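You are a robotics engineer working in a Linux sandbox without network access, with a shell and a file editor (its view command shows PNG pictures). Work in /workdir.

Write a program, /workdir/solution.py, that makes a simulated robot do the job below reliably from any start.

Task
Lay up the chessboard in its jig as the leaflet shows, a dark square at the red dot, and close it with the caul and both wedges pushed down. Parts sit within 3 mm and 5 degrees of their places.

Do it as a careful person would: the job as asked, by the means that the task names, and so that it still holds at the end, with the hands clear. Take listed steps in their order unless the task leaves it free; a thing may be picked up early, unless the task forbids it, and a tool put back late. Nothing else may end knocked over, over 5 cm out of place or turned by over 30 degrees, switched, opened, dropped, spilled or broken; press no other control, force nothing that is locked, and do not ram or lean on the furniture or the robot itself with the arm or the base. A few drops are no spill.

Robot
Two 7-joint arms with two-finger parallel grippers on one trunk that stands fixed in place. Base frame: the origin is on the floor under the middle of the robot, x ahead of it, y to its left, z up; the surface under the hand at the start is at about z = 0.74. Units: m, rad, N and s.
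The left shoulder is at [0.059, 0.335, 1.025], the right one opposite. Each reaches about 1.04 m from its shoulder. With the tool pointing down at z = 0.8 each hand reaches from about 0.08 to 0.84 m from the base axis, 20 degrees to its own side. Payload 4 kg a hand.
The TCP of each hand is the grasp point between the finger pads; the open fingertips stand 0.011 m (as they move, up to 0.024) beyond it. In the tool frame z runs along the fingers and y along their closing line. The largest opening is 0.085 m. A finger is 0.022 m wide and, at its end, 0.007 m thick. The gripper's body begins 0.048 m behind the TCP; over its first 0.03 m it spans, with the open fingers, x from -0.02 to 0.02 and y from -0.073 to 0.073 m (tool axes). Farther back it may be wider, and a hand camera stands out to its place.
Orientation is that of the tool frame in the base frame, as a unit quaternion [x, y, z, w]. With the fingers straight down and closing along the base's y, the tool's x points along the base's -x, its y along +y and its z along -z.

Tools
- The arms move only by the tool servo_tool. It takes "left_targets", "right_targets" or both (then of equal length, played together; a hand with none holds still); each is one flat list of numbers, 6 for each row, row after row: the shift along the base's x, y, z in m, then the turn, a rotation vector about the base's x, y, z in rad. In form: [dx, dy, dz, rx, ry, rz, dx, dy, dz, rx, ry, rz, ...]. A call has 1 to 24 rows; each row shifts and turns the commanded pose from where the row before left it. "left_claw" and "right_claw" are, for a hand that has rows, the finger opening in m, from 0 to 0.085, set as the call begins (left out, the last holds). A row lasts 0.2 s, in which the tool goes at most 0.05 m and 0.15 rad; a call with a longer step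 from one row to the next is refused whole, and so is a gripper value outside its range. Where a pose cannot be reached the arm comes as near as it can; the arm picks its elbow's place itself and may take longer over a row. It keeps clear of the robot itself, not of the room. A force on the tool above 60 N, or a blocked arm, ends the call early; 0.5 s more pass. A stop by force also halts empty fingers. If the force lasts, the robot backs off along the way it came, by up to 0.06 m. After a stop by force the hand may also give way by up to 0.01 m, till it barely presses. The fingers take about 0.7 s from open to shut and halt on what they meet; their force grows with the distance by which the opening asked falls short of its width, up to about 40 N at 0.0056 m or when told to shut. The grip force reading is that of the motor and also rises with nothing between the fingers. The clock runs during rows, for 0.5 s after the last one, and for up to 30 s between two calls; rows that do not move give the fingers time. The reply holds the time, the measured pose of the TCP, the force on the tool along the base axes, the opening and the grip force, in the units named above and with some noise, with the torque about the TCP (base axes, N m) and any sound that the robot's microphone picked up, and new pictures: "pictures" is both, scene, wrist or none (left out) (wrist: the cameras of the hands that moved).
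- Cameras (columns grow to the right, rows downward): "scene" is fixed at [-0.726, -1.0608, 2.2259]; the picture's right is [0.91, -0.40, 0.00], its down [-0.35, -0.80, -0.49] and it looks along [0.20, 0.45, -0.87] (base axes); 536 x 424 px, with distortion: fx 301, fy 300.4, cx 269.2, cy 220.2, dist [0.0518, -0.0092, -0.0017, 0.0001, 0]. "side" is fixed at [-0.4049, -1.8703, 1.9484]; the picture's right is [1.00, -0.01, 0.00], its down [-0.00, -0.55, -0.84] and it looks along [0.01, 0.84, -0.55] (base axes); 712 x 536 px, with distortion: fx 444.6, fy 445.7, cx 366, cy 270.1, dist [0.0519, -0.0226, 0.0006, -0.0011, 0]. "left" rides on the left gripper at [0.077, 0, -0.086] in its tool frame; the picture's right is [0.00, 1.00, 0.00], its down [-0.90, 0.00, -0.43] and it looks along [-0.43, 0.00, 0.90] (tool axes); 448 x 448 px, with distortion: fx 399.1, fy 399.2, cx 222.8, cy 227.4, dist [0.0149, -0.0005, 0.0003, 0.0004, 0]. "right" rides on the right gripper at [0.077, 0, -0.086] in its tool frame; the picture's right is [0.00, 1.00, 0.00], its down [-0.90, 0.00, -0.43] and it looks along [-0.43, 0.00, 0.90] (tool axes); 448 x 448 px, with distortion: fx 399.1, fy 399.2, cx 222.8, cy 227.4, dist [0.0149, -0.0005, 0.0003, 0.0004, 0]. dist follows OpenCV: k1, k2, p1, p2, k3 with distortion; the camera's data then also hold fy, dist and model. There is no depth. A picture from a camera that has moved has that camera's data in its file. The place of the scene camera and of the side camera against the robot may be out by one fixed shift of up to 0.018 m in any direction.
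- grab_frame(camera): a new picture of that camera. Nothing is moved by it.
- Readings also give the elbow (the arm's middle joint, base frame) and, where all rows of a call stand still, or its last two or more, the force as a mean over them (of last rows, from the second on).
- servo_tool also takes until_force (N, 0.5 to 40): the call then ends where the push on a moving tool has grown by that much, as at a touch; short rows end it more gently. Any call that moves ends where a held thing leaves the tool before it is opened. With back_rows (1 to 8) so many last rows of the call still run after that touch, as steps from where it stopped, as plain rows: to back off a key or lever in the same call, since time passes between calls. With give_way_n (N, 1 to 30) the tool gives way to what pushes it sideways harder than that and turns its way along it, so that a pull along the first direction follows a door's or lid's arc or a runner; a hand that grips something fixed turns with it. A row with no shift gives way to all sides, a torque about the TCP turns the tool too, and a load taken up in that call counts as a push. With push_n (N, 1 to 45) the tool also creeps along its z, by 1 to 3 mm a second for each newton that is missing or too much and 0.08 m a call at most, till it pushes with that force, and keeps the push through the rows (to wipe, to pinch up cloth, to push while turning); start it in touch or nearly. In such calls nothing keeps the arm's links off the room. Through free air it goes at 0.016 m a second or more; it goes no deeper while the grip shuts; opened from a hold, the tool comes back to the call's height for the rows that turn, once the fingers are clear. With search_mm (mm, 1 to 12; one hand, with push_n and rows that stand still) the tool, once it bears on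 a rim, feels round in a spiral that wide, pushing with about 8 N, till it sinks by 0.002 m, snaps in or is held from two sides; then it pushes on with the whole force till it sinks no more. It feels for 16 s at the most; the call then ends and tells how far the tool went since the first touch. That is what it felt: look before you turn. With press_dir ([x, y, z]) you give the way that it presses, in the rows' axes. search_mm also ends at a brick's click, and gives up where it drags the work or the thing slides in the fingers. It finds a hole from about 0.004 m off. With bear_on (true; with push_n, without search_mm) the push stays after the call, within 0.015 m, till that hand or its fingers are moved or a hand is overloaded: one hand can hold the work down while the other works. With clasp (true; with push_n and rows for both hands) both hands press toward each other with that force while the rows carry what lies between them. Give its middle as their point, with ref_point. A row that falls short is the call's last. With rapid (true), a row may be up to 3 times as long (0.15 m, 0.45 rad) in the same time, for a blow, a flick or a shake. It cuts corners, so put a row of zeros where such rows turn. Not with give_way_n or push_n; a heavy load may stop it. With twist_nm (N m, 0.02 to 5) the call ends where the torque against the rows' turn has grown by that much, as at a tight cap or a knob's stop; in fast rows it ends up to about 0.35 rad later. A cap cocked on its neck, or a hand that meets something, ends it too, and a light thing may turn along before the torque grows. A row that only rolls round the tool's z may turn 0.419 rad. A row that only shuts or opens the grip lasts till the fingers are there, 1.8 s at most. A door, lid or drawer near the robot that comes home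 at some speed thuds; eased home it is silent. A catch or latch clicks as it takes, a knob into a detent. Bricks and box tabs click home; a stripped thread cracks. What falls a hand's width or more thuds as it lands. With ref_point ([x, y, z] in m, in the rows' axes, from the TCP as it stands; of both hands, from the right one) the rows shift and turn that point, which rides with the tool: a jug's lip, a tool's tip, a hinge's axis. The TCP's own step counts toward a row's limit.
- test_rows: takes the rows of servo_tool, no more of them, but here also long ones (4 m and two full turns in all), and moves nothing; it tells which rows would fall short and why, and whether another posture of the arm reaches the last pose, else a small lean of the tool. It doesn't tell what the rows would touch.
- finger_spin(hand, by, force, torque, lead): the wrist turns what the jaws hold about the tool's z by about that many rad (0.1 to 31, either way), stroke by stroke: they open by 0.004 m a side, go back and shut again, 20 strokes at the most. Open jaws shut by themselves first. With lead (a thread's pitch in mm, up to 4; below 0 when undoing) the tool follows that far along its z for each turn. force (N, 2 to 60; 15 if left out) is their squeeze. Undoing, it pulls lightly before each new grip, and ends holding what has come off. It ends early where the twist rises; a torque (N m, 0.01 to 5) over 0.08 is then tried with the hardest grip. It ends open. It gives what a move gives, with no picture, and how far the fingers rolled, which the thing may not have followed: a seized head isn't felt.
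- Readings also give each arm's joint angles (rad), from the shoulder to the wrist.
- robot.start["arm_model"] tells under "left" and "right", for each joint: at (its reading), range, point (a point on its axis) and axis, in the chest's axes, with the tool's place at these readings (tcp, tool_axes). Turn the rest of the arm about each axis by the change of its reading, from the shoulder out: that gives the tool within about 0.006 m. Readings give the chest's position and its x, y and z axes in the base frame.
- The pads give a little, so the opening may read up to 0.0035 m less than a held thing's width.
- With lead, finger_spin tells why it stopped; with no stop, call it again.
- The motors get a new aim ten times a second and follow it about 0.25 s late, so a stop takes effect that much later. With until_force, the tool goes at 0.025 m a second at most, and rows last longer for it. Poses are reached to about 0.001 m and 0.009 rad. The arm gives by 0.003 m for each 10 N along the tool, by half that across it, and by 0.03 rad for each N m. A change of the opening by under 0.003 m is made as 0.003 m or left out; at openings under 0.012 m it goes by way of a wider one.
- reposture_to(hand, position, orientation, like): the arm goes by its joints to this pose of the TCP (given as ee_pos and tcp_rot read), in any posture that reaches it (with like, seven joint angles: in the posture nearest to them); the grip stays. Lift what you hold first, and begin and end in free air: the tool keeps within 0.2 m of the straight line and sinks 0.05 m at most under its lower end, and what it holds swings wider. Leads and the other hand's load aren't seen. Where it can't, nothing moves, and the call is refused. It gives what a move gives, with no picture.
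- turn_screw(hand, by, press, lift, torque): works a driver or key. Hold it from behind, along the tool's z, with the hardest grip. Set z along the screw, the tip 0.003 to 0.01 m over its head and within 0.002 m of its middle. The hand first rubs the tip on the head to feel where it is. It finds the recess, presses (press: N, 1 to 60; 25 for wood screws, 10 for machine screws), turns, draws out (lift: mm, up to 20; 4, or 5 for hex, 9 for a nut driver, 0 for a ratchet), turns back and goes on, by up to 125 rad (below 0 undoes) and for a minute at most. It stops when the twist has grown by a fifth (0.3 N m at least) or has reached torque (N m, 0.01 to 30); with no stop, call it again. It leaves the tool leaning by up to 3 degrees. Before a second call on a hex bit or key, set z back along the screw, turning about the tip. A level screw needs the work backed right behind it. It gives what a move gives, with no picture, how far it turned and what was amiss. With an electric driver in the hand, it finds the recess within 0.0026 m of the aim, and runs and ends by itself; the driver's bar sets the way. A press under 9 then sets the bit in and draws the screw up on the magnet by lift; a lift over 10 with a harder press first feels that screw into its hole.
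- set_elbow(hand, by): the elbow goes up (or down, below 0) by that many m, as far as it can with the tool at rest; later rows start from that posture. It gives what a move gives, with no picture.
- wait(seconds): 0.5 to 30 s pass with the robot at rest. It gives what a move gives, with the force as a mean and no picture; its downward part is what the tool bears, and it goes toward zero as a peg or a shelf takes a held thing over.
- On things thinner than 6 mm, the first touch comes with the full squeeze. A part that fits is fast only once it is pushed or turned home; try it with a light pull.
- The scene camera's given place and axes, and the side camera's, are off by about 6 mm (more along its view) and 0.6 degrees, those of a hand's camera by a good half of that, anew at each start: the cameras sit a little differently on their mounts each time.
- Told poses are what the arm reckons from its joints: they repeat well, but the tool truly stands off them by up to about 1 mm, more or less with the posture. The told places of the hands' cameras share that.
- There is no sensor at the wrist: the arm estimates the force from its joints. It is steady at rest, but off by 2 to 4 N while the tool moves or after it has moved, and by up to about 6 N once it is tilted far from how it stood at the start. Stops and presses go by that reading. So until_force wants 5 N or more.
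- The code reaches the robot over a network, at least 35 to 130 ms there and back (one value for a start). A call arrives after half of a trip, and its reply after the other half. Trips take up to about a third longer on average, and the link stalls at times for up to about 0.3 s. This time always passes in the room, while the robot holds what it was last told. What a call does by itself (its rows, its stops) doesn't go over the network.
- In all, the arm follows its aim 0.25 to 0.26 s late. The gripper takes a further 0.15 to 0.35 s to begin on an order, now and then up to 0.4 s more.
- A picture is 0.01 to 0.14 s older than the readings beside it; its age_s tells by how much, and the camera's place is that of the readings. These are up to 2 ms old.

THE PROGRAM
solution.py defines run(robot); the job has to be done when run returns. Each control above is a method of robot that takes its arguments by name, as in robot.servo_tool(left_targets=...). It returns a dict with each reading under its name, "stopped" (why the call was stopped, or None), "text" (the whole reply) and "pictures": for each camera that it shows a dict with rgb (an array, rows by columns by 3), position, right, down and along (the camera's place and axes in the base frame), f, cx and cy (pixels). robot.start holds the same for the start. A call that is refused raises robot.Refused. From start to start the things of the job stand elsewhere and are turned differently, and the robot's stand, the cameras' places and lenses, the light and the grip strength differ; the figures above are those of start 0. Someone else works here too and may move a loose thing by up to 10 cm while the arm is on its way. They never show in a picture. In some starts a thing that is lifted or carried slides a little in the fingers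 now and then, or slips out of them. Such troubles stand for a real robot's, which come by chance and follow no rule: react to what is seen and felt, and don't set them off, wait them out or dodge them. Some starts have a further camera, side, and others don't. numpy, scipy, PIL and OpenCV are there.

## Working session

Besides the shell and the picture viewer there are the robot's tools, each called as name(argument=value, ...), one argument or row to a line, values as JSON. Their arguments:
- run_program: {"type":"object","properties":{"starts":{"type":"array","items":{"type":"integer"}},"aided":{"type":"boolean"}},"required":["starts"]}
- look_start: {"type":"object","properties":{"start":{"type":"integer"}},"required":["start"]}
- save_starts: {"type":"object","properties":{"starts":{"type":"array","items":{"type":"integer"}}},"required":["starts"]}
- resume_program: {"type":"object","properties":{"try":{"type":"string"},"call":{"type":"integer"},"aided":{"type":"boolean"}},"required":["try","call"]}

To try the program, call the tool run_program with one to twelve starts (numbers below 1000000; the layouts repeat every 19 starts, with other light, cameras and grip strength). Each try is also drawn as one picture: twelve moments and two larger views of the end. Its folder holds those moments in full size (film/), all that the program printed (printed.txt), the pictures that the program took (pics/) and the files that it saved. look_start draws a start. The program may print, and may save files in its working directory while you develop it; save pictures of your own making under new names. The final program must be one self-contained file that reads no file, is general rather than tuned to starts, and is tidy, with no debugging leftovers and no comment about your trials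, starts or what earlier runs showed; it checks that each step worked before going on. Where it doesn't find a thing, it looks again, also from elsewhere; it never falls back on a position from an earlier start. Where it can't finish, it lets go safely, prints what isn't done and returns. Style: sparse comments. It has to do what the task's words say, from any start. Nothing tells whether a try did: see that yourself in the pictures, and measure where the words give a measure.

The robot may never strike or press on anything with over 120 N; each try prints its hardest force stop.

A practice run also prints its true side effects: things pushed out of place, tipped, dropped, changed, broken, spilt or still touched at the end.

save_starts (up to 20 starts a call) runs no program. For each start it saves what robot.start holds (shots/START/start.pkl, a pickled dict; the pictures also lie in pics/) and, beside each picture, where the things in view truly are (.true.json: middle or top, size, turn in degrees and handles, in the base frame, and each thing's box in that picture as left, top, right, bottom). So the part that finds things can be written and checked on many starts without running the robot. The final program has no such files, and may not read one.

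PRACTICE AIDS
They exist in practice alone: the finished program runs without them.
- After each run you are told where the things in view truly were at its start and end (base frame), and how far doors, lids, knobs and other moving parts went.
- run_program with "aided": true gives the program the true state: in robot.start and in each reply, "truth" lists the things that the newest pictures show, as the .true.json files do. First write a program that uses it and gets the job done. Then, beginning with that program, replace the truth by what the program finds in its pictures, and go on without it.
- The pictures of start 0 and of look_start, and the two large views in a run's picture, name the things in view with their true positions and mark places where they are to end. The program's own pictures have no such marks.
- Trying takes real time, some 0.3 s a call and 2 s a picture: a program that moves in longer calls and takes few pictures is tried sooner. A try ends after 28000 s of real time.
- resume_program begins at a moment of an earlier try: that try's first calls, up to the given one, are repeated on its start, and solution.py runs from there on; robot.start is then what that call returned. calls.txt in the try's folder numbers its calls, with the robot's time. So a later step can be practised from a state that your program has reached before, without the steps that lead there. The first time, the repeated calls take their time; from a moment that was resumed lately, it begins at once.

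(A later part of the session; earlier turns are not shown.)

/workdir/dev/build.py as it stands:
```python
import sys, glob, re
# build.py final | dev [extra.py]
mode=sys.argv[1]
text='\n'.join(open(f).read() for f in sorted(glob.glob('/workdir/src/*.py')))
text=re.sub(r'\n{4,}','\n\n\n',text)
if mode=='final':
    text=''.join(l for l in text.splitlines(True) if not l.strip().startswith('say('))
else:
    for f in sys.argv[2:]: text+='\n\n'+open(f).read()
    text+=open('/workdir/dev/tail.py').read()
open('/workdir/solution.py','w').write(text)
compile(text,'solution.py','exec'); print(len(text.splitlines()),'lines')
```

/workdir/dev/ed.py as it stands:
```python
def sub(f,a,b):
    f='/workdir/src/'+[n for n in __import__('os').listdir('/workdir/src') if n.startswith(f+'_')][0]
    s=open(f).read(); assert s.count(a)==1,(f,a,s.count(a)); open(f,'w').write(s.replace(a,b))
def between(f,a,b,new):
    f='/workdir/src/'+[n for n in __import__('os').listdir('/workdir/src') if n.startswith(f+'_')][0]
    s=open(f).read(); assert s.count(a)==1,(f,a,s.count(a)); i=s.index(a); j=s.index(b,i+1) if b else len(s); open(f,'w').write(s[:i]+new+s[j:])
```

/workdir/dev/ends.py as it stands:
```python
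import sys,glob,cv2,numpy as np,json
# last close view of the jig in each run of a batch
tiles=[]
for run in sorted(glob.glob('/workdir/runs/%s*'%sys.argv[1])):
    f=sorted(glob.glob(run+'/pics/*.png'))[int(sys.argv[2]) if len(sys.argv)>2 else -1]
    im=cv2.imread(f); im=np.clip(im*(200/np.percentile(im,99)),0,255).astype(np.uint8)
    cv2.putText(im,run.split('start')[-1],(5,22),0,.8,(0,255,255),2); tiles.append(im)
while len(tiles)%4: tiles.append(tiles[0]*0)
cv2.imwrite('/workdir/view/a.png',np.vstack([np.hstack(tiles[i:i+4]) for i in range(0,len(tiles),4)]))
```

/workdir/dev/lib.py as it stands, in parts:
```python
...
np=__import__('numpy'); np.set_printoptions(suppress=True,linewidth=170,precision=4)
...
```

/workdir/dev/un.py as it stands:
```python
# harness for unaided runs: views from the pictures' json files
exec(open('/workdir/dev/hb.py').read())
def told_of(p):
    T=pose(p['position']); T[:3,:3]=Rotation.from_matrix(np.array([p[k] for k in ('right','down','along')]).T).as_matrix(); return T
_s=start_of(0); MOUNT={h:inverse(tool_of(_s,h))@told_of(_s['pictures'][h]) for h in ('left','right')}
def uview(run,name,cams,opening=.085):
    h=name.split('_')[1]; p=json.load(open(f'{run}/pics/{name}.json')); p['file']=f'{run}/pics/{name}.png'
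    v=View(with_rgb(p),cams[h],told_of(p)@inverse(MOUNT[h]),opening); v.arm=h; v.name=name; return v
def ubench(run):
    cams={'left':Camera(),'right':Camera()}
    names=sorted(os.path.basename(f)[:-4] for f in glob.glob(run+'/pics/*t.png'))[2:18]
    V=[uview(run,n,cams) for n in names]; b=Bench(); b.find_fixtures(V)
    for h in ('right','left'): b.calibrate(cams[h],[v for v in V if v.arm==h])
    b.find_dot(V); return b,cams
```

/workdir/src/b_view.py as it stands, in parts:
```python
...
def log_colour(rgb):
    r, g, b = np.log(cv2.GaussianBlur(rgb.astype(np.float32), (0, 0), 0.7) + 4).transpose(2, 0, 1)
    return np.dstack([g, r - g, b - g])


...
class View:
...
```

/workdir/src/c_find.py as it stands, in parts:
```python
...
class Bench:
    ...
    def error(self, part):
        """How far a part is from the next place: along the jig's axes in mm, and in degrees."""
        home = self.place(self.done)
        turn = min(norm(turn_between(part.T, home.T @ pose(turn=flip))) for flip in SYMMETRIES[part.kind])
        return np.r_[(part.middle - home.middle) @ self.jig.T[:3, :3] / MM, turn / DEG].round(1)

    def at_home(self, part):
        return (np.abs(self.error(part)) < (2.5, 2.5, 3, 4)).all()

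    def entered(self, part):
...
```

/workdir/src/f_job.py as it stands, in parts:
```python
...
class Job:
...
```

```bash
cd /workdir && python - <<'E'
exec(open('dev/ed.py').read())
sub('c',"""        return (np.abs(self.error(part)) < (2.5, 2.5, 3, 4)).all()
""","""        limits = (3, 3, 3, 8) if part.kind == 'wedge' else (2.5, 2.5, 3, 4)
        return (np.abs(self.error(part)) < limits).all()
""")
E
cat dev/t24.py; cat dev/expo.py; python dev/ends.py 025 -2
```

```text
# the first look, with the pictures made brighter / darker / tinted
exec(open('/workdir/dev/un.py').read())
from multiprocessing import Pool
_with=with_rgb
def one(a):
    global with_rgb
    run,level,rg,bg=a
    names=sorted(os.path.basename(f)[:-4] for f in glob.glob(run+'/pics/*t.png'))[2:18]
    gain={}
    for h in ('left','right'):
        c=log_colour(cv2.imread(f'{run}/pics/000_{h}.png')[...,::-1].copy()); m=np.median(c[(c[...,1]<-.04)&(c[...,0]>np.percentile(c[...,0],15))],0)
        gain[h]=(level/np.exp(m[0]) if level else 1)*np.exp([0 if rg is None else rg-m[1],0,0 if bg is None else bg-m[2]])
    with_rgb=lambda p:dict(p,rgb=np.clip(_with(p)['rgb']*gain['left' if 'left' in os.path.basename(p['file']) else 'right'],0,255).astype(np.uint8))
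    cams={'left':Camera(),'right':Camera()}
    V=[uview(run,n,cams) for n in names]; b=Bench(); b.find_fixtures(V[:8])
    s=sightings('jig',V[:8],b.level+PLATE,b.leaflets)
    if not b.jig: return 'NOJIG(%.2f)'%(s[0][2] if s else 0)
    met=[b.calibrate(cams[h],[v for v in V if v.arm==h]) for h in ('right','left')]
    dot=b.find_dot(V); b.search(V)
    return 'j%.2f m%.2f L%d %s n%d%s'%(s[0][2],min(met),len(b.leaflets),'' if dot else 'NODOT',len(b.loose),'P'*sum(map(b.perched,b.loose)))
if __name__=='__main__':
    runs=[r for p in sys.argv[1].split(',') for r in sorted(glob.glob('/workdir/runs/'+p+'*'))]
    conds=eval(sys.argv[2])
    with Pool(os.cpu_count()) as P: out=P.map(one,[(r,*c) for r in runs for c in conds],1)
    for i,r in enumerate(runs): print(r[14:].ljust(16),' | '.join(o.ljust(20) for o in out[i*len(conds):(i+1)*len(conds)]))
exec(open('/workdir/dev/lib.py').read())
rows={}
for d in glob.glob('/workdir/shots/*')+glob.glob('/workdir/runs/0*'):
    n=int(d.split('start')[-1] if 'runs' in d else os.path.basename(d))
    for h in ('left','right'):
        f=f'{d}/pics/000_{h}.png'
        if not os.path.exists(f) or (n,h) in rows or (d.startswith('/workdir/runs') and os.path.exists(d+'/resumed')): continue
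        rgb=cv2.imread(f)[...,::-1].copy(); c=log_colour(rgb); g=c[...,1]<-.04
        g&=c[...,0]>np.percentile(c[...,0],15)
        m=np.median(c[g],0) if g.sum()>500 else np.zeros(3)
        gray=rgb[...,1].astype(np.float32); noise=np.median(np.abs(gray-cv2.GaussianBlur(gray,(0,0),1.5))[g])*1.48/np.exp(m[0]) if g.sum()>500 else 0
        gr=np.hypot(cv2.Sobel(gray,5,1,0),cv2.Sobel(gray,5,0,1)); g2=cv2.GaussianBlur(gray,(0,0),2); gr2=np.hypot(cv2.Sobel(g2,5,1,0),cv2.Sobel(g2,5,0,1))
        rows[n,h]=[np.exp(m[0]),m[1],m[2],(rgb[...,0]>=250).mean(),(rgb[...,1]>=250).mean(),noise*100,np.percentile(gr,99)/np.percentile(gr2,99),g.mean(),f]
K=list(rows); A=np.array([rows[k][:-1] for k in K]); print(len(K))
for j,name in enumerate('level rg bg satR satG noise sharp green'.split()):
    o=np.argsort(A[:,j]); f=lambda i:'%d%s:%.2f'%(K[i][0],K[i][1][0],A[i,j])
    print(name,'med %.2f'%np.median(A[:,j]),'| low',*map(f,o[:5]),'| high',*map(f,o[::-1][:7]))
pickle.dump(rows,open('/tmp/expo.pkl','wb'))
```

View /workdir/view/a.png

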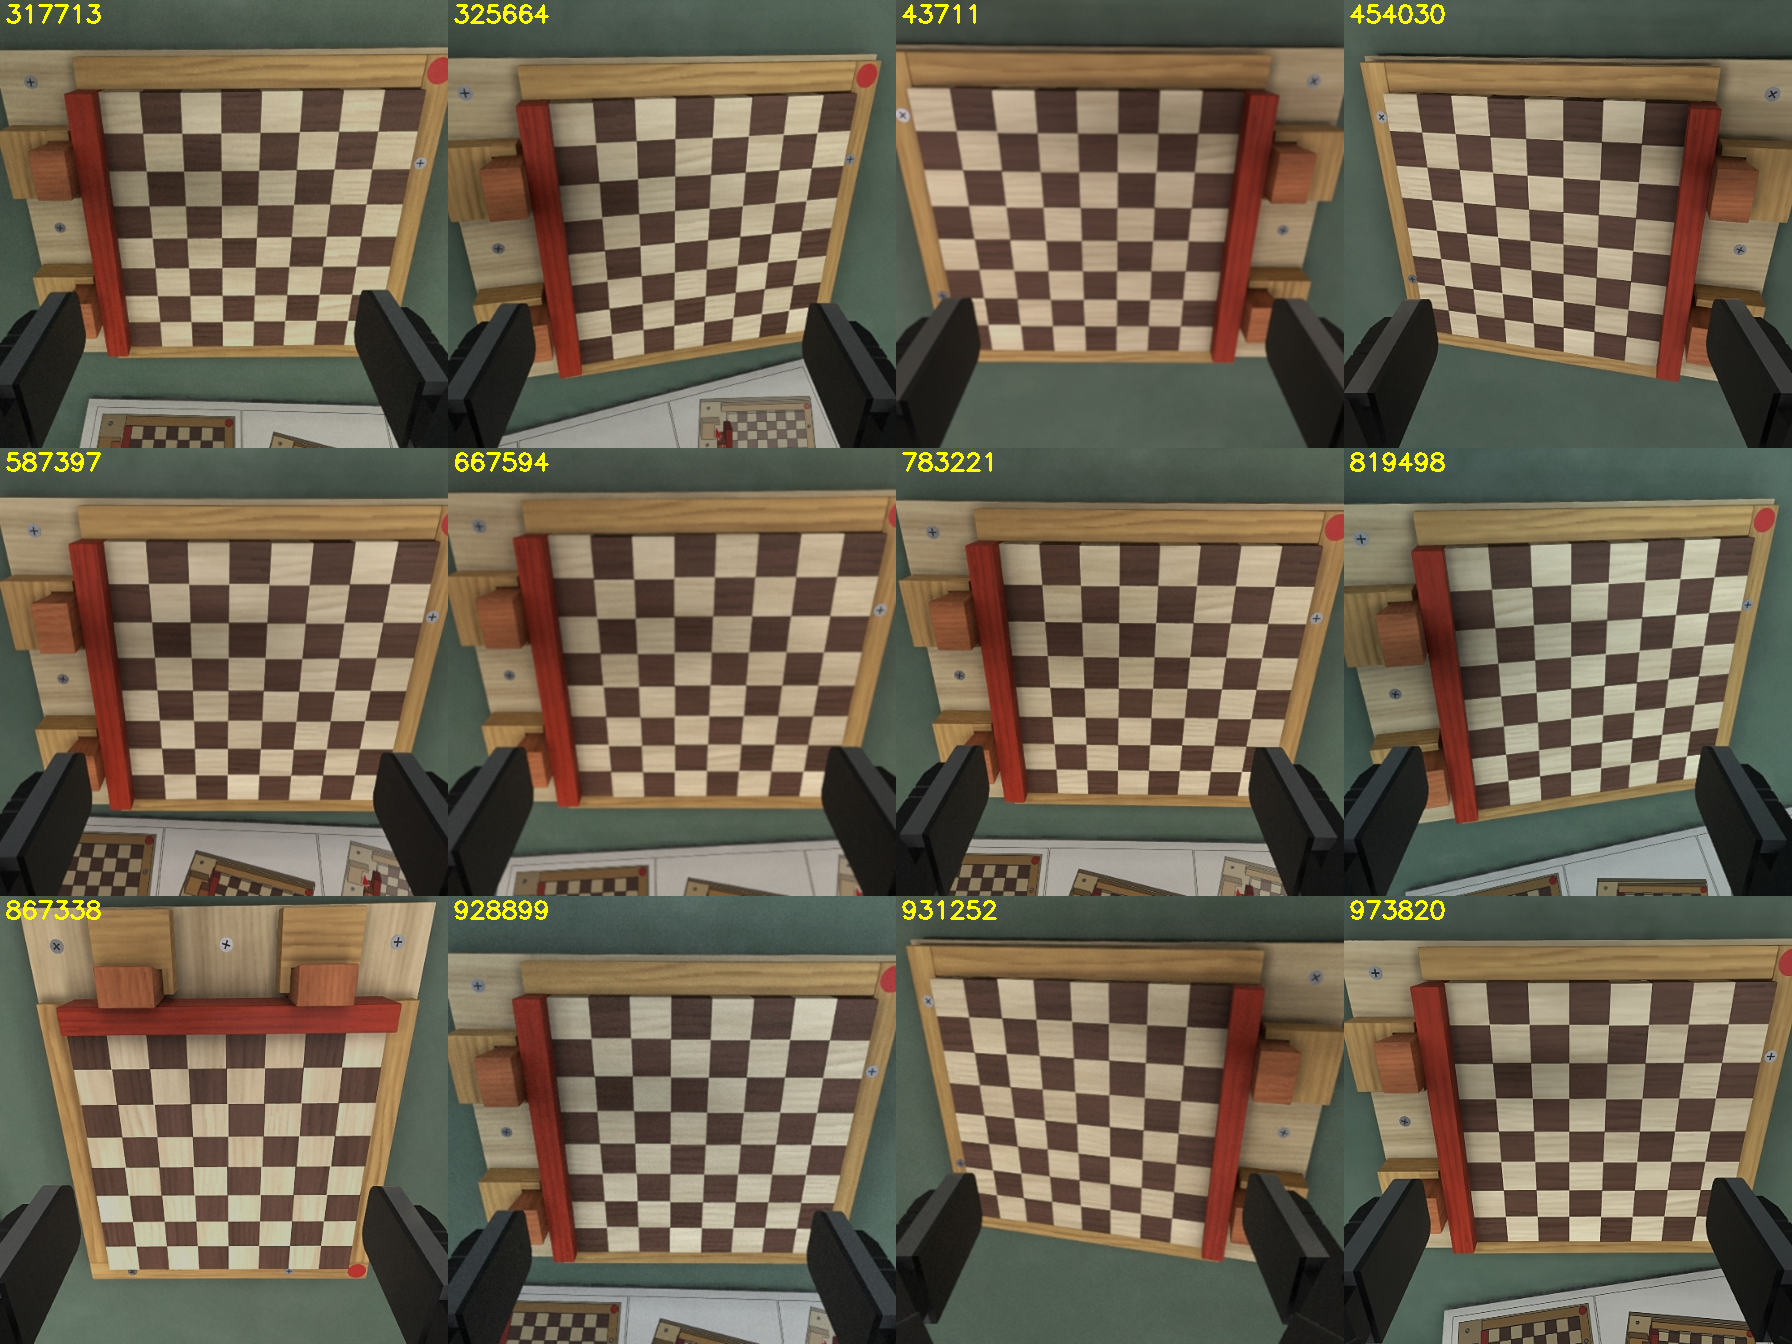

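```bash
cd /workdir && cat > dev/x_light.py <<'E'
# dev only: make the hand cameras' pictures brighter / darker / tinted
_View = View.__init__
LIGHTS = [(150, -0.05, None), (150, None, None), (58, None, None), (140, -0.3, 0.1), (60, -0.05, -0.2), (135, 0.0, -0.2)]
GAIN = {}
def _init(self, picture, camera, tool, opening):
    name = 'left' if camera is JOB.arms[0].camera else 'right'
    if name not in GAIN:
        start = JOB.robot.start
        level, rg, bg = LIGHTS[int(abs(start['left_ee_pos'][0]) * 1e4) % len(LIGHTS)]
        c = log_colour(np.ascontiguousarray(start['pictures'][name]['rgb']))
        m = np.median(c[(c[..., 1] < -.04) & (c[..., 0] > np.percentile(c[..., 0], 15))], 0)
        GAIN[name] = level / np.exp(m[0]) * np.exp([0 if rg is None else rg - m[1], 0, 0 if bg is None else bg - m[2]])
        print('light', name, level, rg, bg, GAIN[name].round(2))
    _View(self, dict(picture, rgb=np.clip(picture['rgb'] * GAIN[name], 0, 255).astype(np.uint8)), camera, tool, opening)
View.__init__ = _init
_Job = Job.__init__
def _job(self, robot):
    global JOB
    JOB = self
    _Job(self, robot)
Job.__init__ = _job
E
python dev/expo.py; python dev/build.py dev dev/x_light.py
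```

```text
238
level med 95.98 | low 1360r:73.51 7038r:73.83 7018l:76.09 19r:76.47 7010r:76.99 | high 306l:140.55 867338r:138.46 1589r:133.40 28r:128.15 50l:120.16 32l:119.16 25r:118.80
rg med -0.16 | low 104r:-0.26 819498r:-0.24 28l:-0.23 3799r:-0.22 928899r:-0.21 | high 977l:-0.05 7021l:-0.07 7020l:-0.07 7029r:-0.10 7018r:-0.10 25l:-0.10 317713l:-0.10
bg med -0.13 | low 421l:-0.19 7018r:-0.19 7020l:-0.18 317713l:-0.18 18r:-0.18 | high 7038r:-0.05 104r:-0.06 26r:-0.07 928899l:-0.07 7034l:-0.08 28l:-0.08 7032l:-0.08
satR med 0.00 | low 7035l:0.00 7035r:0.00 3l:0.00 3r:0.00 7005l:0.00 | high 867338r:0.20 306l:0.14 1589r:0.05 977r:0.05 7014r:0.04 28r:0.03 32l:0.03
satG med 0.00 | low 7035l:0.00 7035r:0.00 3l:0.00 3r:0.00 7005l:0.00 | high 867338r:0.13 306l:0.08 1589r:0.03 28r:0.01 32l:0.00 7014r:0.00 11r:0.00
noise med 1.18 | low 306l:0.54 142l:0.62 7005l:0.64 11r:0.65 977l:0.66 | high 32r:2.76 667594l:2.69 20r:2.61 7028r:2.58 7029r:2.56 22r:2.54 30r:2.51
sharp med 2.11 | low 4l:1.61 24l:1.69 819498l:1.71 21l:1.72 104l:1.74 | high 7004l:2.73 867338r:2.66 24r:2.66 3304r:2.66 20r:2.64 1r:2.64 7030l:2.63
green med 0.59 | low 36r:0.37 7004l:0.38 25r:0.40 999001l:0.41 977l:0.43 | high 50l:0.76 15r:0.71 819498r:0.71 28r:0.70 123r:0.69 7007r:0.69 7015r:0.69
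1648 lines
```

run_program(
  starts=[0,1,2,3,5,7,9,11,13,15,17,18],
  aided=true,
)

```text
start 0: the program ran to its end; ended at 768 s after 331 calls; force stops 0; side effects: none; picture: runs/028_start0/film.png
truly, at the start (base frame, m): checkered strip middle [0.503, 0.142, 0.749], turned -80.0 degrees; checkered strip middle [0.535, 0.218, 0.749], turned -85.0 degrees; checkered strip middle [0.606, 0.27, 0.749], turned 90.0 degrees; checkered strip middle [0.594, 0.348, 0.749], turned 77.0 degrees; checkered strip middle [0.539, -0.201, 0.749], turned 87.0 degrees; checkered strip middle [0.69, -0.255, 0.749], turned 95.0 degrees; checkered strip middle [0.601, -0.316, 0.749], turned -95.0 degrees; checkered strip middle [0.682, -0.387, 0.749], turned -102.0 degrees; red caul middle [0.648, 0.428, 0.755], turned -89.0 degrees; cherry wedge middle [0.461, -0.381, 0.761], turned 56.0 degrees; cherry wedge middle [0.581, -0.467, 0.761], turned -117.0 degrees; leaflet middle [0.874, 0.053, 0.873], turned -78.0 degrees
truly, at the end (base frame, m): checkered strip middle [0.605, -0.068, 0.761], turned -90.0 degrees; checkered strip middle [0.605, 0.004, 0.761], turned 90.0 degrees; checkered strip middle [0.604, -0.02, 0.761], turned -90.0 degrees; checkered strip middle [0.605, 0.028, 0.761], turned -90.0 degrees; checkered strip middle [0.606, -0.092, 0.761], turned 90.0 degrees; checkered strip middle [0.605, 0.052, 0.761], turned 90.0 degrees; checkered strip middle [0.605, 0.076, 0.761], turned -90.0 degrees; checkered strip middle [0.605, -0.044, 0.761], turned 90.0 degrees; red caul middle [0.604, -0.112, 0.767], turned 90.0 degrees; cherry wedge middle [0.657, -0.131, 0.773], turned -90.0 degrees; cherry wedge middle [0.554, -0.131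, 0.773], turned -90.0 degrees; pointed oak bar middle [0.545, 0.549, 0.749], turned 1.0 degrees; pointed oak bar middle [0.545, 0.596, 0.749], turned 5.0 degrees; pointed oak bar middle [0.545, 0.643, 0.749], turned -2.0 degrees; pointed oak bar middle [0.66, 0.549, 0.749], turned 3.0 degrees; pointed oak bar middle [0.66, 0.596, 0.749], turned -5.0 degrees
light left 58 None None [0.53 0.53 0.53]
light right 58 None None [0.65 0.65 0.65]
cpu 96 s, calls 332

start 1: the program ran to its end; ended at 810 s after 340 calls; force stops 0; side effects: none; picture: runs/028_start1/film.png
truly, at the start (base frame, m): checkered strip middle [0.572, 0.094, 0.749], turned 78.0 degrees; checkered strip middle [0.786, 0.148, 0.749], turned -84.0 degrees; checkered strip middle [0.588, 0.257, 0.749], turned 69.0 degrees; checkered strip middle [0.718, 0.405, 0.749], turned 96.0 degrees; checkered strip middle [0.651, -0.29, 0.749], turned 92.0 degrees; checkered strip middle [0.435, -0.179, 0.749], turned -173.0 degrees; checkered strip middle [0.619, -0.376, 0.749], turned -95.0 degrees; checkered strip middle [0.54, -0.447, 0.749], turned -95.0 degrees; red caul middle [0.426, 0.217, 0.755], turned 168.0 degrees; cherry wedge middle [0.521, -0.534, 0.761], turned -60.0 degrees; cherry wedge middle [0.844, -0.467, 0.761], turned -69.0 degrees
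truly, at the end (base frame, m): checkered strip middle [0.605, -0.142, 0.761], turned 90.0 degrees; checkered strip middle [0.604, -0.118, 0.761], turned -90.0 degrees; checkered strip middle [0.604, -0.094, 0.761], turned 90.0 degrees; checkered strip middle [0.605, -0.07, 0.761], turned -90.0 degrees; checkered strip middle [0.605, 0.002, 0.761], turned 90.0 degrees; checkered strip middle [0.605, -0.046, 0.761], turned 90.0 degrees; checkered strip middle [0.605, -0.022, 0.761], turned -90.0 degrees; checkered strip middle [0.606, 0.026, 0.761], turned -90.0 degrees; red caul middle [0.604, -0.162, 0.767], turned 90.0 degrees; cherry wedge middle [0.657, -0.181, 0.773], turned -90.0 degrees; cherry wedge middle [0.553, -0.181, 0.773], turned -90.0 degrees; pointed oak bar middle [0.545, 0.499, 0.749], turned 1.0 degrees; pointed oak bar middle [0.545, 0.546, 0.749], turned 5.0 degrees; pointed oak bar middle [0.545, 0.593, 0.749], turned -2.0 degrees; pointed oak bar middle [0.66, 0.499, 0.749], turned 3.0 degrees; pointed oak bar middle [0.545, 0.64, 0.749], turned 5.0 degrees
light left 150 None None [1.5 1.5 1.5]
light right 150 None None [1.63 1.63 1.63]
[288] STAGING wedge [ 0.8448 -0.4676  0.761 ] 0 True [ 0.5009 -0.3     0.8305]
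cpu 98 s, calls 341

start 2: the program ran to its end; ended at 765 s after 332 calls; force stops 0; side effects: none; picture: runs/028_start2/film.png
truly, at the start (base frame, m): checkered strip middle [0.618, 0.167, 0.749], turned -92.0 degrees; checkered strip middle [0.635, 0.214, 0.749], turned -90.0 degrees; checkered strip middle [0.652, 0.265, 0.749], turned 90.0 degrees; checkered strip middle [0.665, 0.351, 0.749], turned -62.0 degrees; checkered strip middle [0.603, -0.228, 0.749], turned 88.0 degrees; checkered strip middle [0.403, -0.08, 0.749], turned -11.0 degrees; checkered strip middle [0.457, -0.484, 0.749], turned 95.0 degrees; checkered strip middle [0.515, -0.42, 0.749], turned 90.0 degrees; red caul middle [0.46, 0.412, 0.755], turned 109.0 degrees; cherry wedge middle [0.432, -0.217, 0.761], turned 165.0 degrees; cherry wedge middle [0.678, -0.316, 0.761], turned -52.0 degrees
truly, at the end (base frame, m): checkered strip middle [0.604, 0.004, 0.761], turned 90.0 degrees; checkered strip middle [0.605, -0.02, 0.761], turned -90.0 degrees; checkered strip middle [0.605, 0.028, 0.761], turned -90.0 degrees; checkered strip middle [0.605, -0.092, 0.761], turned 90.0 degrees; checkered strip middle [0.605, 0.052, 0.761], turned 90.0 degrees; checkered strip middle [0.605, -0.068, 0.761], turned -90.0 degrees; checkered strip middle [0.605, -0.044, 0.761], turned 90.0 degrees; checkered strip middle [0.605, 0.076, 0.761], turned -90.0 degrees; red caul middle [0.604, -0.112, 0.767], turned 90.0 degrees; cherry wedge middle [0.554, -0.131, 0.773], turned -90.0 degrees; cherry wedge middle [0.657, -0.131, 0.773], turned -90.0 degrees; pointed oak bar middle [0.545, 0.549, 0.749], turned 1.0 degrees; pointed oak bar middle [0.545, 0.596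, 0.749], turned 5.0 degrees; pointed oak bar middle [0.545, 0.643, 0.749], turned -2.0 degrees; pointed oak bar middle [0.66, 0.549, 0.749], turned 3.0 degrees; pointed oak bar middle [0.66, 0.596, 0.749], turned -5.0 degrees
light left 150 -0.05 None [1.71 1.56 1.56]
light right 150 -0.05 None [1.85 1.72 1.72]
[108] SETBACK the strip has moved
Setback with 3 of 11 parts laid: the strip has moved.
cpu 98 s, calls 333

start 3: the program ran to its end; ended at 754 s after 325 calls; force stops 0; side effects: none; picture: runs/028_start3/film.png
truly, at the start (base frame, m): checkered strip middle [0.644, 0.151, 0.749], turned -96.0 degrees; checkered strip middle [0.632, 0.211, 0.749], turned -84.0 degrees; checkered strip middle [0.623, 0.269, 0.749], turned 85.0 degrees; checkered strip middle [0.538, 0.347, 0.749], turned -93.0 degrees; checkered strip middle [0.572, -0.222, 0.749], turned 94.0 degrees; checkered strip middle [0.445, 0.015, 0.749], turned 179.0 degrees; checkered strip middle [0.608, -0.321, 0.749], turned -101.0 degrees; checkered strip middle [0.63, -0.435, 0.749], turned -78.0 degrees; red caul middle [0.572, 0.423, 0.755], turned -111.0 degrees; cherry wedge middle [0.487, -0.428, 0.761], turned -101.0 degrees; cherry wedge middle [0.753, -0.542, 0.761], turned -24.0 degrees; pointed oak bar middle [0.545, 0.549, 0.749], turned 1.0 degrees
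truly, at the end (base frame, m): checkered strip middle [0.605, 0.052, 0.761], turned 90.0 degrees; checkered strip middle [0.605, 0.028, 0.761], turned -90.0 degrees; checkered strip middle [0.605, 0.004, 0.761], turned 90.0 degrees; checkered strip middle [0.604, -0.092, 0.761], turned 90.0 degrees; checkered strip middle [0.605, -0.044, 0.761], turned 90.0 degrees; checkered strip middle [0.604, 0.076, 0.761], turned -90.0 degrees; checkered strip middle [0.604, -0.068, 0.761], turned -90.0 degrees; checkered strip middle [0.606, -0.02, 0.761], turned -90.0 degrees; red caul middle [0.604, -0.112, 0.767], turned -90.0 degrees; cherry wedge middle [0.656, -0.13, 0.773], turned -90.0 degrees; cherry wedge middle [0.553, -0.131, 0.773], turned -90.0 degrees; pointed oak bar middle [0.545, 0.549, 0.749], turned 1.0 degrees; pointed oak bar middle [0.545, 0.596, 0.749], turned 5.0 degrees; pointed oak bar middle [0.545, 0.643, 0.749], turned -2.0 degrees; pointed oak bar middle [0.66, 0.549, 0.749], turned 3.0 degrees; pointed oak bar middle [0.66, 0.596, 0.749], turned -5.0 degrees
light left 135 0.0 -0.2 [1.72 1.46 1.36]
light right 135 0.0 -0.2 [1.87 1.59 1.48]
cpu 87 s, calls 326

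start 5: the program ran to its end; ended at 769 s after 333 calls; force stops 0; side effects: none; picture: runs/028_start5/film.png
truly, at the start (base frame, m): checkered strip middle [0.623, 0.248, 0.749], turned -90.0 degrees; checkered strip middle [0.458, 0.51, 0.749], turned -91.0 degrees; checkered strip middle [0.486, 0.359, 0.749], turned -87.0 degrees; checkered strip middle [0.749, 0.332, 0.749], turned -112.0 degrees; checkered strip middle [0.541, -0.129, 0.749], turned 88.0 degrees; checkered strip middle [0.568, -0.186, 0.749], turned 98.0 degrees; checkered strip middle [0.644, -0.245, 0.749], turned 89.0 degrees; checkered strip middle [0.583, -0.316, 0.749], turned -88.0 degrees; red caul middle [0.713, 0.479, 0.755], turned -95.0 degrees; cherry wedge middle [0.403, -0.209, 0.761], turned 5.0 degrees; cherry wedge middle [0.537, -0.402, 0.761], turned 84.0 degrees
truly, at the end (base frame, m): checkered strip middle [0.605, 0.176, 0.761], turned -90.0 degrees; checkered strip middle [0.606, 0.08, 0.761], turned -90.0 degrees; checkered strip middle [0.605, 0.152, 0.761], turned 90.0 degrees; checkered strip middle [0.605, 0.128, 0.761], turned -90.0 degrees; checkered strip middle [0.605, 0.032, 0.761], turned -90.0 degrees; checkered strip middle [0.605, 0.008, 0.761], turned 90.0 degrees; checkered strip middle [0.605, 0.056, 0.761], turned 90.0 degrees; checkered strip middle [0.605, 0.104, 0.761], turned 90.0 degrees; red caul middle [0.604, -0.012, 0.767], turned 90.0 degrees; cherry wedge middle [0.657, -0.031, 0.773], turned -90.0 degrees; cherry wedge middle [0.554, -0.031, 0.773], turned -90.0 degrees; pointed oak bar middle [0.545, 0.649, 0.749], turned 1.0 degrees; pointed oak bar middle [0.545, 0.696, 0.749], turned 5.0 degrees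; pointed oak bar middle [0.66, 0.649, 0.749], turned 3.0 degrees; pointed oak bar middle [0.545, 0.743, 0.749], turned -2.0 degrees
light left 150 -0.05 None [1.67 1.52 1.52]
light right 150 -0.05 None [1.8  1.62 1.62]
cpu 87 s, calls 334

start 7: the program ran to its end; ended at 801 s after 355 calls; force stops 0; side effects: none; picture: runs/028_start7/film.png
truly, at the start (base frame, m): checkered strip middle [0.668, 0.105, 0.749], turned 91.0 degrees; checkered strip middle [0.63, 0.153, 0.749], turned -93.0 degrees; checkered strip middle [0.685, 0.236, 0.749], turned 92.0 degrees; checkered strip middle [0.75, 0.415, 0.749], turned -94.0 degrees; checkered strip middle [0.512, -0.291, 0.749], turned 82.0 degrees; checkered strip middle [0.76, -0.378, 0.749], turned -94.0 degrees; checkered strip middle [0.571, -0.595, 0.749], turned -81.0 degrees; checkered strip middle [0.66, -0.492, 0.749], turned -79.0 degrees; red caul middle [0.377, 0.244, 0.755], turned -95.0 degrees; cherry wedge middle [0.512, -0.393, 0.761], turned -75.0 degrees; cherry wedge middle [0.678, -0.315, 0.761], turned 97.0 degrees
truly, at the end (base frame, m): checkered strip middle [0.605, -0.094, 0.761], turned 90.0 degrees; checkered strip middle [0.605, -0.07, 0.761], turned -90.0 degrees; checkered strip middle [0.605, -0.142, 0.761], turned 90.0 degrees; checkered strip middle [0.604, -0.046, 0.761], turned 90.0 degrees; checkered strip middle [0.606, 0.002, 0.761], turned 90.0 degrees; checkered strip middle [0.605, -0.022, 0.761], turned -90.0 degrees; checkered strip middle [0.605, 0.026, 0.761], turned -90.0 degrees; checkered strip middle [0.605, -0.118, 0.761], turned -90.0 degrees; red caul middle [0.604, -0.162, 0.767], turned -90.0 degrees; cherry wedge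 middle [0.657, -0.181, 0.773], turned -90.0 degrees; cherry wedge middle [0.553, -0.182, 0.773], turned -90.0 degrees; pointed oak bar middle [0.545, 0.499, 0.749], turned 1.0 degrees; pointed oak bar middle [0.545, 0.546, 0.749], turned 5.0 degrees; pointed oak bar middle [0.545, 0.593, 0.749], turned -2.0 degrees; pointed oak bar middle [0.66, 0.499, 0.749], turned 3.0 degrees; pointed oak bar middle [0.545, 0.64, 0.749], turned 5.0 degrees
light left 140 -0.3 0.1 [1.2  1.37 1.68]
light right 140 -0.3 0.1 [1.16 1.31 1.64]
[32] SETBACK stopped in row 7 (right hand): the held thing left the tool; the commanded po
Setback with 0 of 11 parts laid: stopped in row 7 (right hand): the held thing left the tool; the commanded pose is now the measured one.
[213] SETBACK stopped in row 10 (right hand): the held thing left the tool; the commanded 
Setback with 6 of 11 parts laid: stopped in row 10 (right hand): the held thing left the tool; the commanded pose is now the measured one.
cpu 98 s, calls 356

start 9: the program ran to its end; ended at 957 s after 411 calls; force stops 0; side effects: none; picture: runs/028_start9/film.png
truly, at the start (base frame, m): checkered strip middle [0.632, 0.095, 0.749], turned -86.0 degrees; checkered strip middle [0.631, 0.152, 0.749], turned 96.0 degrees; checkered strip middle [0.608, 0.221, 0.749], turned 80.0 degrees; checkered strip middle [0.647, 0.314, 0.749], turned -88.0 degrees; checkered strip middle [0.7, -0.281, 0.749], turned 91.0 degrees; checkered strip middle [0.617, -0.332, 0.749], turned 94.0 degrees; checkered strip middle [0.45, -0.436, 0.749], turned 63.0 degrees; checkered strip middle [0.874, -0.46, 0.749], turned 21.0 degrees; red caul middle [0.72, 0.39, 0.755], turned 82.0 degrees; cherry wedge middle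 [0.545, -0.598, 0.761], turned 1.0 degrees; cherry wedge middle [0.663, -0.541, 0.761], turned 79.0 degrees
truly, at the end (base frame, m): checkered strip middle [0.655, -0.118, 0.761], turned -90.0 degrees; checkered strip middle [0.654, -0.07, 0.761], turned -90.0 degrees; checkered strip middle [0.655, -0.022, 0.761], turned -90.0 degrees; checkered strip middle [0.655, -0.094, 0.761], turned 90.0 degrees; checkered strip middle [0.655, 0.002, 0.761], turned 90.0 degrees; checkered strip middle [0.655, 0.026, 0.761], turned -90.0 degrees; checkered strip middle [0.654, -0.046, 0.761], turned 90.0 degrees; checkered strip middle [0.655, -0.142, 0.761], turned 90.0 degrees; red caul middle [0.654, -0.162, 0.767], turned -90.0 degrees; cherry wedge middle [0.603, -0.181, 0.773], turned -90.0 degrees; cherry wedge middle [0.706, -0.182, 0.773], turned -90.0 degrees; pointed oak bar middle [0.595, 0.499, 0.749], turned 1.0 degrees; pointed oak bar middle [0.595, 0.546, 0.749], turned 5.0 degrees; pointed oak bar middle [0.595, 0.593, 0.749], turned -2.0 degrees; pointed oak bar middle [0.595, 0.64, 0.749], turned 5.0 degrees; pointed oak bar middle [0.71, 0.499, 0.749], turned 3.0 degrees
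light left 150 -0.05 None [1.66 1.47 1.47]
light right 150 -0.05 None [1.71 1.52 1.52]
[224] DRAG strip [ 0.8746 -0.4583  0.749 ] [-0.1124 -0.042   0.    ] right [-0. 22.  0.]
[267] SETBACK stopped in row 11 (left hand): the held thing left the tool; the commanded p
Setback with 8 of 11 parts laid: stopped in row 11 (left hand): the held thing left the tool; the commanded pose is now the measured one.
[279] SETBACK stopped in row 24 (left hand): the held thing left the tool; the commanded p
Setback with 8 of 11 parts laid: stopped in row 24 (left hand): the held thing left the tool; the commanded pose is now the measured one.
[293] SETBACK stopped in row 5 (left hand): the held thing left the tool; the commanded po
Setback with 8 of 11 parts laid: stopped in row 5 (left hand): the held thing left the tool; the commanded pose is now the measured one.
[321] SETBACK stopped in row 4 (right hand): the held thing left the tool; the commanded p
Setback with 8 of 11 parts laid: stopped in row 4 (right hand): the held thing left the tool; the commanded pose is now the measured one.
cpu 120 s, calls 412

start 11: the program ran to its end; ended at 770 s after 329 calls; force stops 0; side effects: none; picture: runs/028_start11/film.png
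truly, at the start (base frame, m): checkered strip middle [0.685, 0.109, 0.749], turned 83.0 degrees; checkered strip middle [0.596, 0.173, 0.749], turned -88.0 degrees; checkered strip middle [0.612, 0.262, 0.749], turned 74.0 degrees; checkered strip middle [0.389, 0.007, 0.749], turned -149.0 degrees; checkered strip middle [0.577, -0.253, 0.749], turned 86.0 degrees; checkered strip middle [0.592, -0.307, 0.749], turned -95.0 degrees; checkered strip middle [0.605, -0.366, 0.749], turned 86.0 degrees; checkered strip middle [0.663, -0.522, 0.749], turned -171.0 degrees; red caul middle [0.422, 0.346, 0.755], turned -178.0 degrees; cherry wedge middle [0.382, -0.507, 0.761], turned -94.0 degrees; cherry wedge middle [0.571, -0.567, 0.761], turned -23.0 degrees; pointed oak bar middle [0.545, 0.499, 0.749], turned 1.0 degrees; pointed oak bar middle [0.66, 0.499, 0.749], turned 3.0 degrees; leaflet middle [0.878, -0.171, 0.873], turned -84.0 degrees; pointed oak bar middle [0.545, 0.546, 0.749], turned 5.0 degrees
truly, at the end (base frame, m): checkered strip middle [0.604, -0.142, 0.761], turned 90.0 degrees; checkered strip middle [0.604, -0.046, 0.761], turned 90.0 degrees; checkered strip middle [0.605, -0.094, 0.761], turned 90.0 degrees; checkered strip middle [0.605, -0.022, 0.761], turned -90.0 degrees; checkered strip middle [0.605, -0.118, 0.761], turned -90.0 degrees; checkered strip middle [0.606, 0.002, 0.761], turned 90.0 degrees; checkered strip middle [0.605, 0.026, 0.761], turned -90.0 degrees; checkered strip middle [0.604, -0.07, 0.761], turned -90.0 degrees; red caul middle [0.604, -0.162, 0.767], turned 90.0 degrees; cherry wedge middle [0.552, -0.181, 0.773], turned -90.0 degrees; cherry wedge middle [0.656, -0.181, 0.773], turned -90.0 degrees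; pointed oak bar middle [0.545, 0.499, 0.749], turned 1.0 degrees; pointed oak bar middle [0.545, 0.546, 0.749], turned 5.0 degrees; pointed oak bar middle [0.545, 0.593, 0.749], turned -2.0 degrees; pointed oak bar middle [0.66, 0.499, 0.749], turned 3.0 degrees; pointed oak bar middle [0.545, 0.64, 0.749], turned 5.0 degrees
light left 135 0.0 -0.2 [1.41 1.17 1.07]
light right 135 0.0 -0.2 [1.45 1.2  1.08]
cpu 92 s, calls 330

start 13: the program ran to its end; ended at 758 s after 325 calls; force stops 0; side effects: none; picture: runs/028_start13/film.png
truly, at the start (base frame, m): checkered strip middle [0.616, 0.168, 0.749], turned -95.0 degrees; checkered strip middle [0.574, 0.226, 0.749], turned 89.0 degrees; checkered strip middle [0.656, 0.27, 0.749], turned 90.0 degrees; checkered strip middle [0.729, 0.347, 0.749], turned 87.0 degrees; checkered strip middle [0.495, -0.034, 0.749], turned -7.0 degrees; checkered strip middle [0.605, -0.215, 0.749], turned 93.0 degrees; checkered strip middle [0.48, -0.307, 0.749], turned 74.0 degrees; checkered strip middle [0.603, -0.536, 0.749], turned 146.0 degrees; red caul middle [0.657, 0.452, 0.755], turned 69.0 degrees; cherry wedge middle [0.505, -0.415, 0.761], turned -77.0 degrees; cherry wedge middle [0.696, -0.312, 0.761], turned -177.0 degrees; pointed oak bar middle [0.595, 0.549, 0.749], turned 1.0 degrees; pointed oak bar middle [0.71, 0.549, 0.749], turned 3.0 degrees; pointed oak bar middle [0.595, 0.596, 0.749], turned 5.0 degrees; leaflet middle [0.909, 0.075, 0.873], turned -79.0 degrees
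truly, at the end (base frame, m): checkered strip middle [0.655, 0.052, 0.761], turned 90.0 degrees; checkered strip middle [0.654, -0.068, 0.761], turned -90.0 degrees; checkered strip middle [0.655, -0.092, 0.761], turned 90.0 degrees; checkered strip middle [0.655, -0.02, 0.761], turned -90.0 degrees; checkered strip middle [0.655, 0.076, 0.761], turned -90.0 degrees; checkered strip middle [0.655, 0.004, 0.761], turned 90.0 degrees; checkered strip middle [0.656, 0.028, 0.761], turned -90.0 degrees; checkered strip middle [0.655, -0.044, 0.761], turned 90.0 degrees; red caul middle [0.654, -0.112, 0.767], turned 90.0 degrees; cherry wedge middle [0.707, -0.131, 0.773], turned -90.0 degrees; cherry wedge middle [0.604, -0.13, 0.773], turned -90.0 degrees; pointed oak bar middle [0.595, 0.549, 0.749], turned 1.0 degrees; pointed oak bar middle [0.595, 0.596, 0.749], turned 5.0 degrees; pointed oak bar middle [0.595, 0.643, 0.749], turned -2.0 degrees; pointed oak bar middle [0.71, 0.549, 0.749], turned 3.0 degrees; pointed oak bar middle [0.595, 0.69, 0.749], turned 5.0 degrees
light left 150 -0.05 None [1.68 1.44 1.44]
light right 150 -0.05 None [2.1  1.87 1.87]
cpu 88 s, calls 326

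start 15: the program ran to its end; ended at 812 s after 350 calls; force stops 0; side effects: none; picture: runs/028_start15/film.png
truly, at the start (base frame, m): checkered strip middle [0.648, 0.243, 0.749], turned -103.0 degrees; checkered strip middle [0.662, 0.305, 0.749], turned 91.0 degrees; checkered strip middle [0.497, 0.2, 0.749], turned 11.0 degrees; checkered strip middle [0.606, 0.489, 0.749], turned 82.0 degrees; checkered strip middle [0.696, -0.256, 0.749], turned -91.0 degrees; checkered strip middle [0.481, -0.179, 0.749], turned -153.0 degrees; checkered strip middle [0.708, -0.421, 0.749], turned 5.0 degrees; checkered strip middle [0.495, -0.48, 0.749], turned -30.0 degrees; red caul middle [0.719, 0.398, 0.755], turned 106.0 degrees; cherry wedge middle [0.533, -0.315, 0.761], turned 135.0 degrees; cherry wedge middle [0.618, -0.351, 0.761], turned 61.0 degrees
truly, at the end (base frame, m): checkered strip middle [0.655, 0.102, 0.761], turned 90.0 degrees; checkered strip middle [0.655, 0.078, 0.761], turned -90.0 degrees; checkered strip middle [0.655, 0.126, 0.761], turned -90.0 degrees; checkered strip middle [0.655, 0.03, 0.761], turned -90.0 degrees; checkered strip middle [0.655, 0.054, 0.761], turned 90.0 degrees; checkered strip middle [0.656, -0.018, 0.761], turned -90.0 degrees; checkered strip middle [0.655, -0.042, 0.761], turned 90.0 degrees; checkered strip middle [0.656, 0.006, 0.761], turned 90.0 degrees; red caul middle [0.655, -0.062, 0.767], turned -90.0 degrees; cherry wedge middle [0.706, -0.08, 0.773], turned -90.0 degrees; cherry wedge middle [0.603, -0.081, 0.773], turned -90.0 degrees; pointed oak bar middle [0.595, 0.599, 0.749], turned 1.0 degrees; pointed oak bar middle [0.595, 0.646, 0.749], turned 5.0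 degrees; pointed oak bar middle [0.71, 0.599, 0.749], turned 3.0 degrees
light left 135 0.0 -0.2 [1.67 1.41 1.28]
light right 135 0.0 -0.2 [1.53 1.27 1.18]
[218] SETBACK the strip has moved
Setback with 7 of 11 parts laid: the strip has moved.
[263] SETBACK stopped in row 9 (left hand): the held thing left the tool; the commanded po
Setback with 8 of 11 parts laid: stopped in row 9 (left hand): the held thing left the tool; the commanded pose is now the measured one.
cpu 94 s, calls 351

start 17: the program ran to its end; ended at 795 s after 350 calls; force stops 0; side effects: none; picture: runs/028_start17/film.png
truly, at the start (base frame, m): checkered strip middle [0.456, 0.163, 0.749], turned -60.0 degrees; checkered strip middle [0.435, -0.131, 0.749], turned -165.0 degrees; checkered strip middle [0.662, 0.263, 0.749], turned -99.0 degrees; checkered strip middle [0.519, 0.346, 0.749], turned -101.0 degrees; checkered strip middle [0.583, -0.203, 0.749], turned 91.0 degrees; checkered strip middle [0.6, -0.268, 0.749], turned 87.0 degrees; checkered strip middle [0.495, -0.473, 0.749], turned 100.0 degrees; checkered strip middle [0.579, -0.377, 0.749], turned -84.0 degrees; red caul middle [0.615, 0.453, 0.755], turned -121.0 degrees; cherry wedge middle [0.65, -0.321, 0.761], turned 125.0 degrees; cherry wedge middle [0.736, -0.467, 0.761], turned -38.0 degrees
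truly, at the end (base frame, m): checkered strip middle [0.605, -0.02, 0.761], turned -90.0 degrees; checkered strip middle [0.605, -0.068, 0.761], turned -90.0 degrees; checkered strip middle [0.605, 0.004, 0.761], turned 90.0 degrees; checkered strip middle [0.605, 0.028, 0.761], turned -90.0 degrees; checkered strip middle [0.605, -0.092, 0.761], turned 90.0 degrees; checkered strip middle [0.605, 0.052, 0.761], turned 90.0 degrees; checkered strip middle [0.605, 0.076, 0.761], turned -90.0 degrees; checkered strip middle [0.606, -0.044, 0.761], turned 90.0 degrees; red caul middle [0.604, -0.112, 0.767], turned 90.0 degrees; cherry wedge middle [0.553, -0.131, 0.773], turned -90.0 degrees; cherry wedge middle [0.657, -0.131, 0.773], turned -90.0 degrees; pointed oak bar middle [0.545, 0.549, 0.749], turned 1.0 degrees; pointed oak bar middle [0.545, 0.596, 0.749], turned 5.0 degrees; pointed oak bar middle [0.545, 0.643, 0.749], turned -2.0 degrees; pointed oak bar middle [0.66, 0.549, 0.749], turned 3.0 degrees; pointed oak bar middle [0.66, 0.596, 0.749], turned -5.0 degrees
light left 135 0.0 -0.2 [1.58 1.34 1.24]
light right 135 0.0 -0.2 [1.91 1.57 1.43]
[248] SETBACK stopped in row 4 (left hand): the held thing left the tool; the commanded po
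Setback with 8 of 11 parts laid: stopped in row 4 (left hand): the held thing left the tool; the commanded pose is now the measured one.
[269] NOT IN
cpu 90 s, calls 351

start 18: the program ran to its end; ended at 842 s after 355 calls; force stops 0; side effects: none; picture: runs/028_start18/film.png
truly, at the start (base frame, m): checkered strip middle [0.495, 0.24, 0.749], turned -73.0 degrees; checkered strip middle [0.776, 0.255, 0.749], turned -89.0 degrees; checkered strip middle [0.5, 0.436, 0.749], turned -84.0 degrees; checkered strip middle [0.582, 0.315, 0.749], turned -93.0 degrees; checkered strip middle [0.336, -0.359, 0.749], turned 27.0 degrees; checkered strip middle [0.455, -0.152, 0.749], turned 61.0 degrees; checkered strip middle [0.598, -0.25, 0.749], turned -98.0 degrees; checkered strip middle [0.571, -0.324, 0.749], turned 77.0 degrees; red caul middle [0.667, 0.506, 0.755], turned -101.0 degrees; cherry wedge middle [0.568, -0.412, 0.761], turned 95.0 degrees; cherry wedge middle [0.756, -0.342, 0.761], turned 59.0 degrees; leaflet middle [0.868, -0.028, 0.873], turned -100.0 degrees
truly, at the end (base frame, m): checkered strip middle [0.605, 0.054, 0.761], turned 90.0 degrees; checkered strip middle [0.604, -0.042, 0.761], turned 90.0 degrees; checkered strip middle [0.604, 0.102, 0.761], turned 90.0 degrees; checkered strip middle [0.605, 0.078, 0.761], turned -90.0 degrees; checkered strip middle [0.605, -0.018, 0.761], turned -90.0 degrees; checkered strip middle [0.605, 0.006, 0.761], turned 90.0 degrees; checkered strip middle [0.606, 0.03, 0.761], turned -90.0 degrees; checkered strip middle [0.605, 0.126, 0.761], turned -90.0 degrees; red caul middle [0.604, -0.062, 0.767], turned -90.0 degrees; cherry wedge middle [0.657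, -0.081, 0.773], turned -90.0 degrees; cherry wedge middle [0.553, -0.081, 0.773], turned -90.0 degrees; pointed oak bar middle [0.545, 0.599, 0.749], turned 1.0 degrees; pointed oak bar middle [0.545, 0.646, 0.749], turned 5.0 degrees; pointed oak bar middle [0.66, 0.599, 0.749], turned 3.0 degrees; pointed oak bar middle [0.545, 0.693, 0.749], turned -2.0 degrees; pointed oak bar middle [0.66, 0.646, 0.749], turned -5.0 degrees
light left 150 -0.05 None [1.67 1.48 1.48]
light right 150 -0.05 None [1.88 1.75 1.75]
[218] STAGING strip [0.7758 0.2556 0.749 ] 0 True [0.5054 0.21   0.8087]
cpu 99 s, calls 356
```

```bash
cd /workdir && python dev/ok.py 028; grep -n "" runs/028_start17/said.txt | sed -n '/^[0-9]*:\[24[0-9]\]/,/^[0-9]*:\[28[0-9]\]/p' | cut -c1-200; python dev/build.py final; cp solution.py dev/final_v3.py; diff dev/final_v2.py dev/final_v3.py
```

```text
028_start0 max mm [1.  0.3 0. ] yaw 0.0 tilt 0 setbacks 0 OK
028_start1 max mm [1.  0.3 0. ] yaw 0.0 tilt 0 setbacks 0 OK
028_start11 max mm [1.  0.3 0. ] yaw 0.0 tilt 0 setbacks 0 OK
028_start13 max mm [1.  1.3 0. ] yaw 0.0 tilt 0 setbacks 0 OK
028_start15 max mm [1.  1.3 0. ] yaw 0.0 tilt 0 setbacks 2 OK
028_start17 max mm [1.  0.3 0. ] yaw 0.0 tilt 0 setbacks 1 OK
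028_start18 max mm [1.  0.3 0. ] yaw 0.0 tilt 0 setbacks 0 OK
028_start2 max mm [1.  0.3 0. ] yaw 0.0 tilt 0 setbacks 1 OK
028_start3 max mm [1.  1.3 0. ] yaw 0.0 tilt 0 setbacks 0 OK
028_start5 max mm [1.  0.3 0. ] yaw 0.0 tilt 0 setbacks 0 OK
028_start7 max mm [1.  0.7 0. ] yaw 0.0 tilt 0 setbacks 2 OK
028_start9 max mm [1.  0.7 0. ] yaw 0.0 tilt 0 setbacks 4 OK
76:[240] confirmed caul [-2.2  0.8 -0. ] by left [149.   0.  -0.]
77:[242] stays 0.9 0.95 [ 0. -0. -0.]
78:[248] SETBACK stopped in row 4 (left hand): the held thing left the tool; the commanded pose is now the measured one
79:[253] stock 8 [('w', [736, -467, 761]), ('w', [650, -321, 761]), ('c', [615, 449, 755])]
80:[254] confirmed caul [-1.   0.5 -0. ] by left [147.  -0.  -0.]
81:[256] stays 0.9 0.95 [-0.   0.1 -0. ]
82:[260] in hand 0.9 0.9 [-0.6 -1.1  2.1] [ 0.6 -0.4 -0. ]
83:[260] jig [-0.1 -1.4 -0.2 -1.1] 0.9
84:[266] against [1.3 0.5 0.6] [ 2.4  0.3 -0.5]
85:[269] down [ 0.6 -1.4  0.6] [1.1 0.4 1.4]
86:[269] NOT IN
87:[270] in hand 0.89 0.89 [0.8 0.4 0.9] [-0.2  2.6  0. ]
88:[270] jig [-0.3  0.  -0.   0.2] 0.91
89:[276] against [0.8 0.2 1.6] [2.8 1.6 0.9]
90:[279] down [-0.  -0.9 -5.1] [ 1.3 -0.2  1.3]
91:[282] lies [-0.2  0.1 -0.   0.1]
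1558 lines
223,224c223,224
<     """0 where a colour is as expected, up to 1; shadows are forgiven more than highlights."""
<     d = colour - expected
---
>     """0 where a colour is as expected, up to 1; shadows are forgiven more than highlights, unknown hues wholly."""
>     d = np.nan_to_num(colour - expected)
250,251c250,251
<             green = colour[(colour[..., 1] < -0.04) & (colour[..., 0] > np.percentile(colour[..., 0], 15))]
<             self.cast = np.median(green if len(green) > 2000 else colour.reshape(-1, 3), 0)[1:]
---
>             lit = colour[colour[..., 0] >= np.percentile(colour[..., 0], 15)]
>             self.cast = np.median(lit[lit[:, 1] < np.percentile(lit[:, 1], 20) + 0.04], 0)[1:]
274c274,275
<         self.colour = camera.balance(log_colour(cv2.remap(rgb, *maps, cv2.INTER_CUBIC, borderMode=cv2.BORDER_REPLICATE)))
---
>         rgb = cv2.remap(rgb, *maps, cv2.INTER_CUBIC, borderMode=cv2.BORDER_REPLICATE)
>         self.colour = camera.balance(log_colour(rgb))
275a277,279
>         # The hue of pale things is unknown where the picture is overexposed.
>         clipped = (cv2.blur(rgb, (3, 3)) > 246) & (self.colour[..., 1:2] < 0.5)
>         self.colour[..., 1:][clipped[..., [0, 2]] | clipped[..., 1:2]] = np.nan
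547c551,552
<         return (np.abs(self.error(part)) < (2.5, 2.5, 3, 4)).all()
---
>         limits = (3, 3, 3, 8) if part.kind == 'wedge' else (2.5, 2.5, 3, 4)
>         return (np.abs(self.error(part)) < limits).all()
572c577
<             if score > 0.2:
---
>             if score > 0.12:
```

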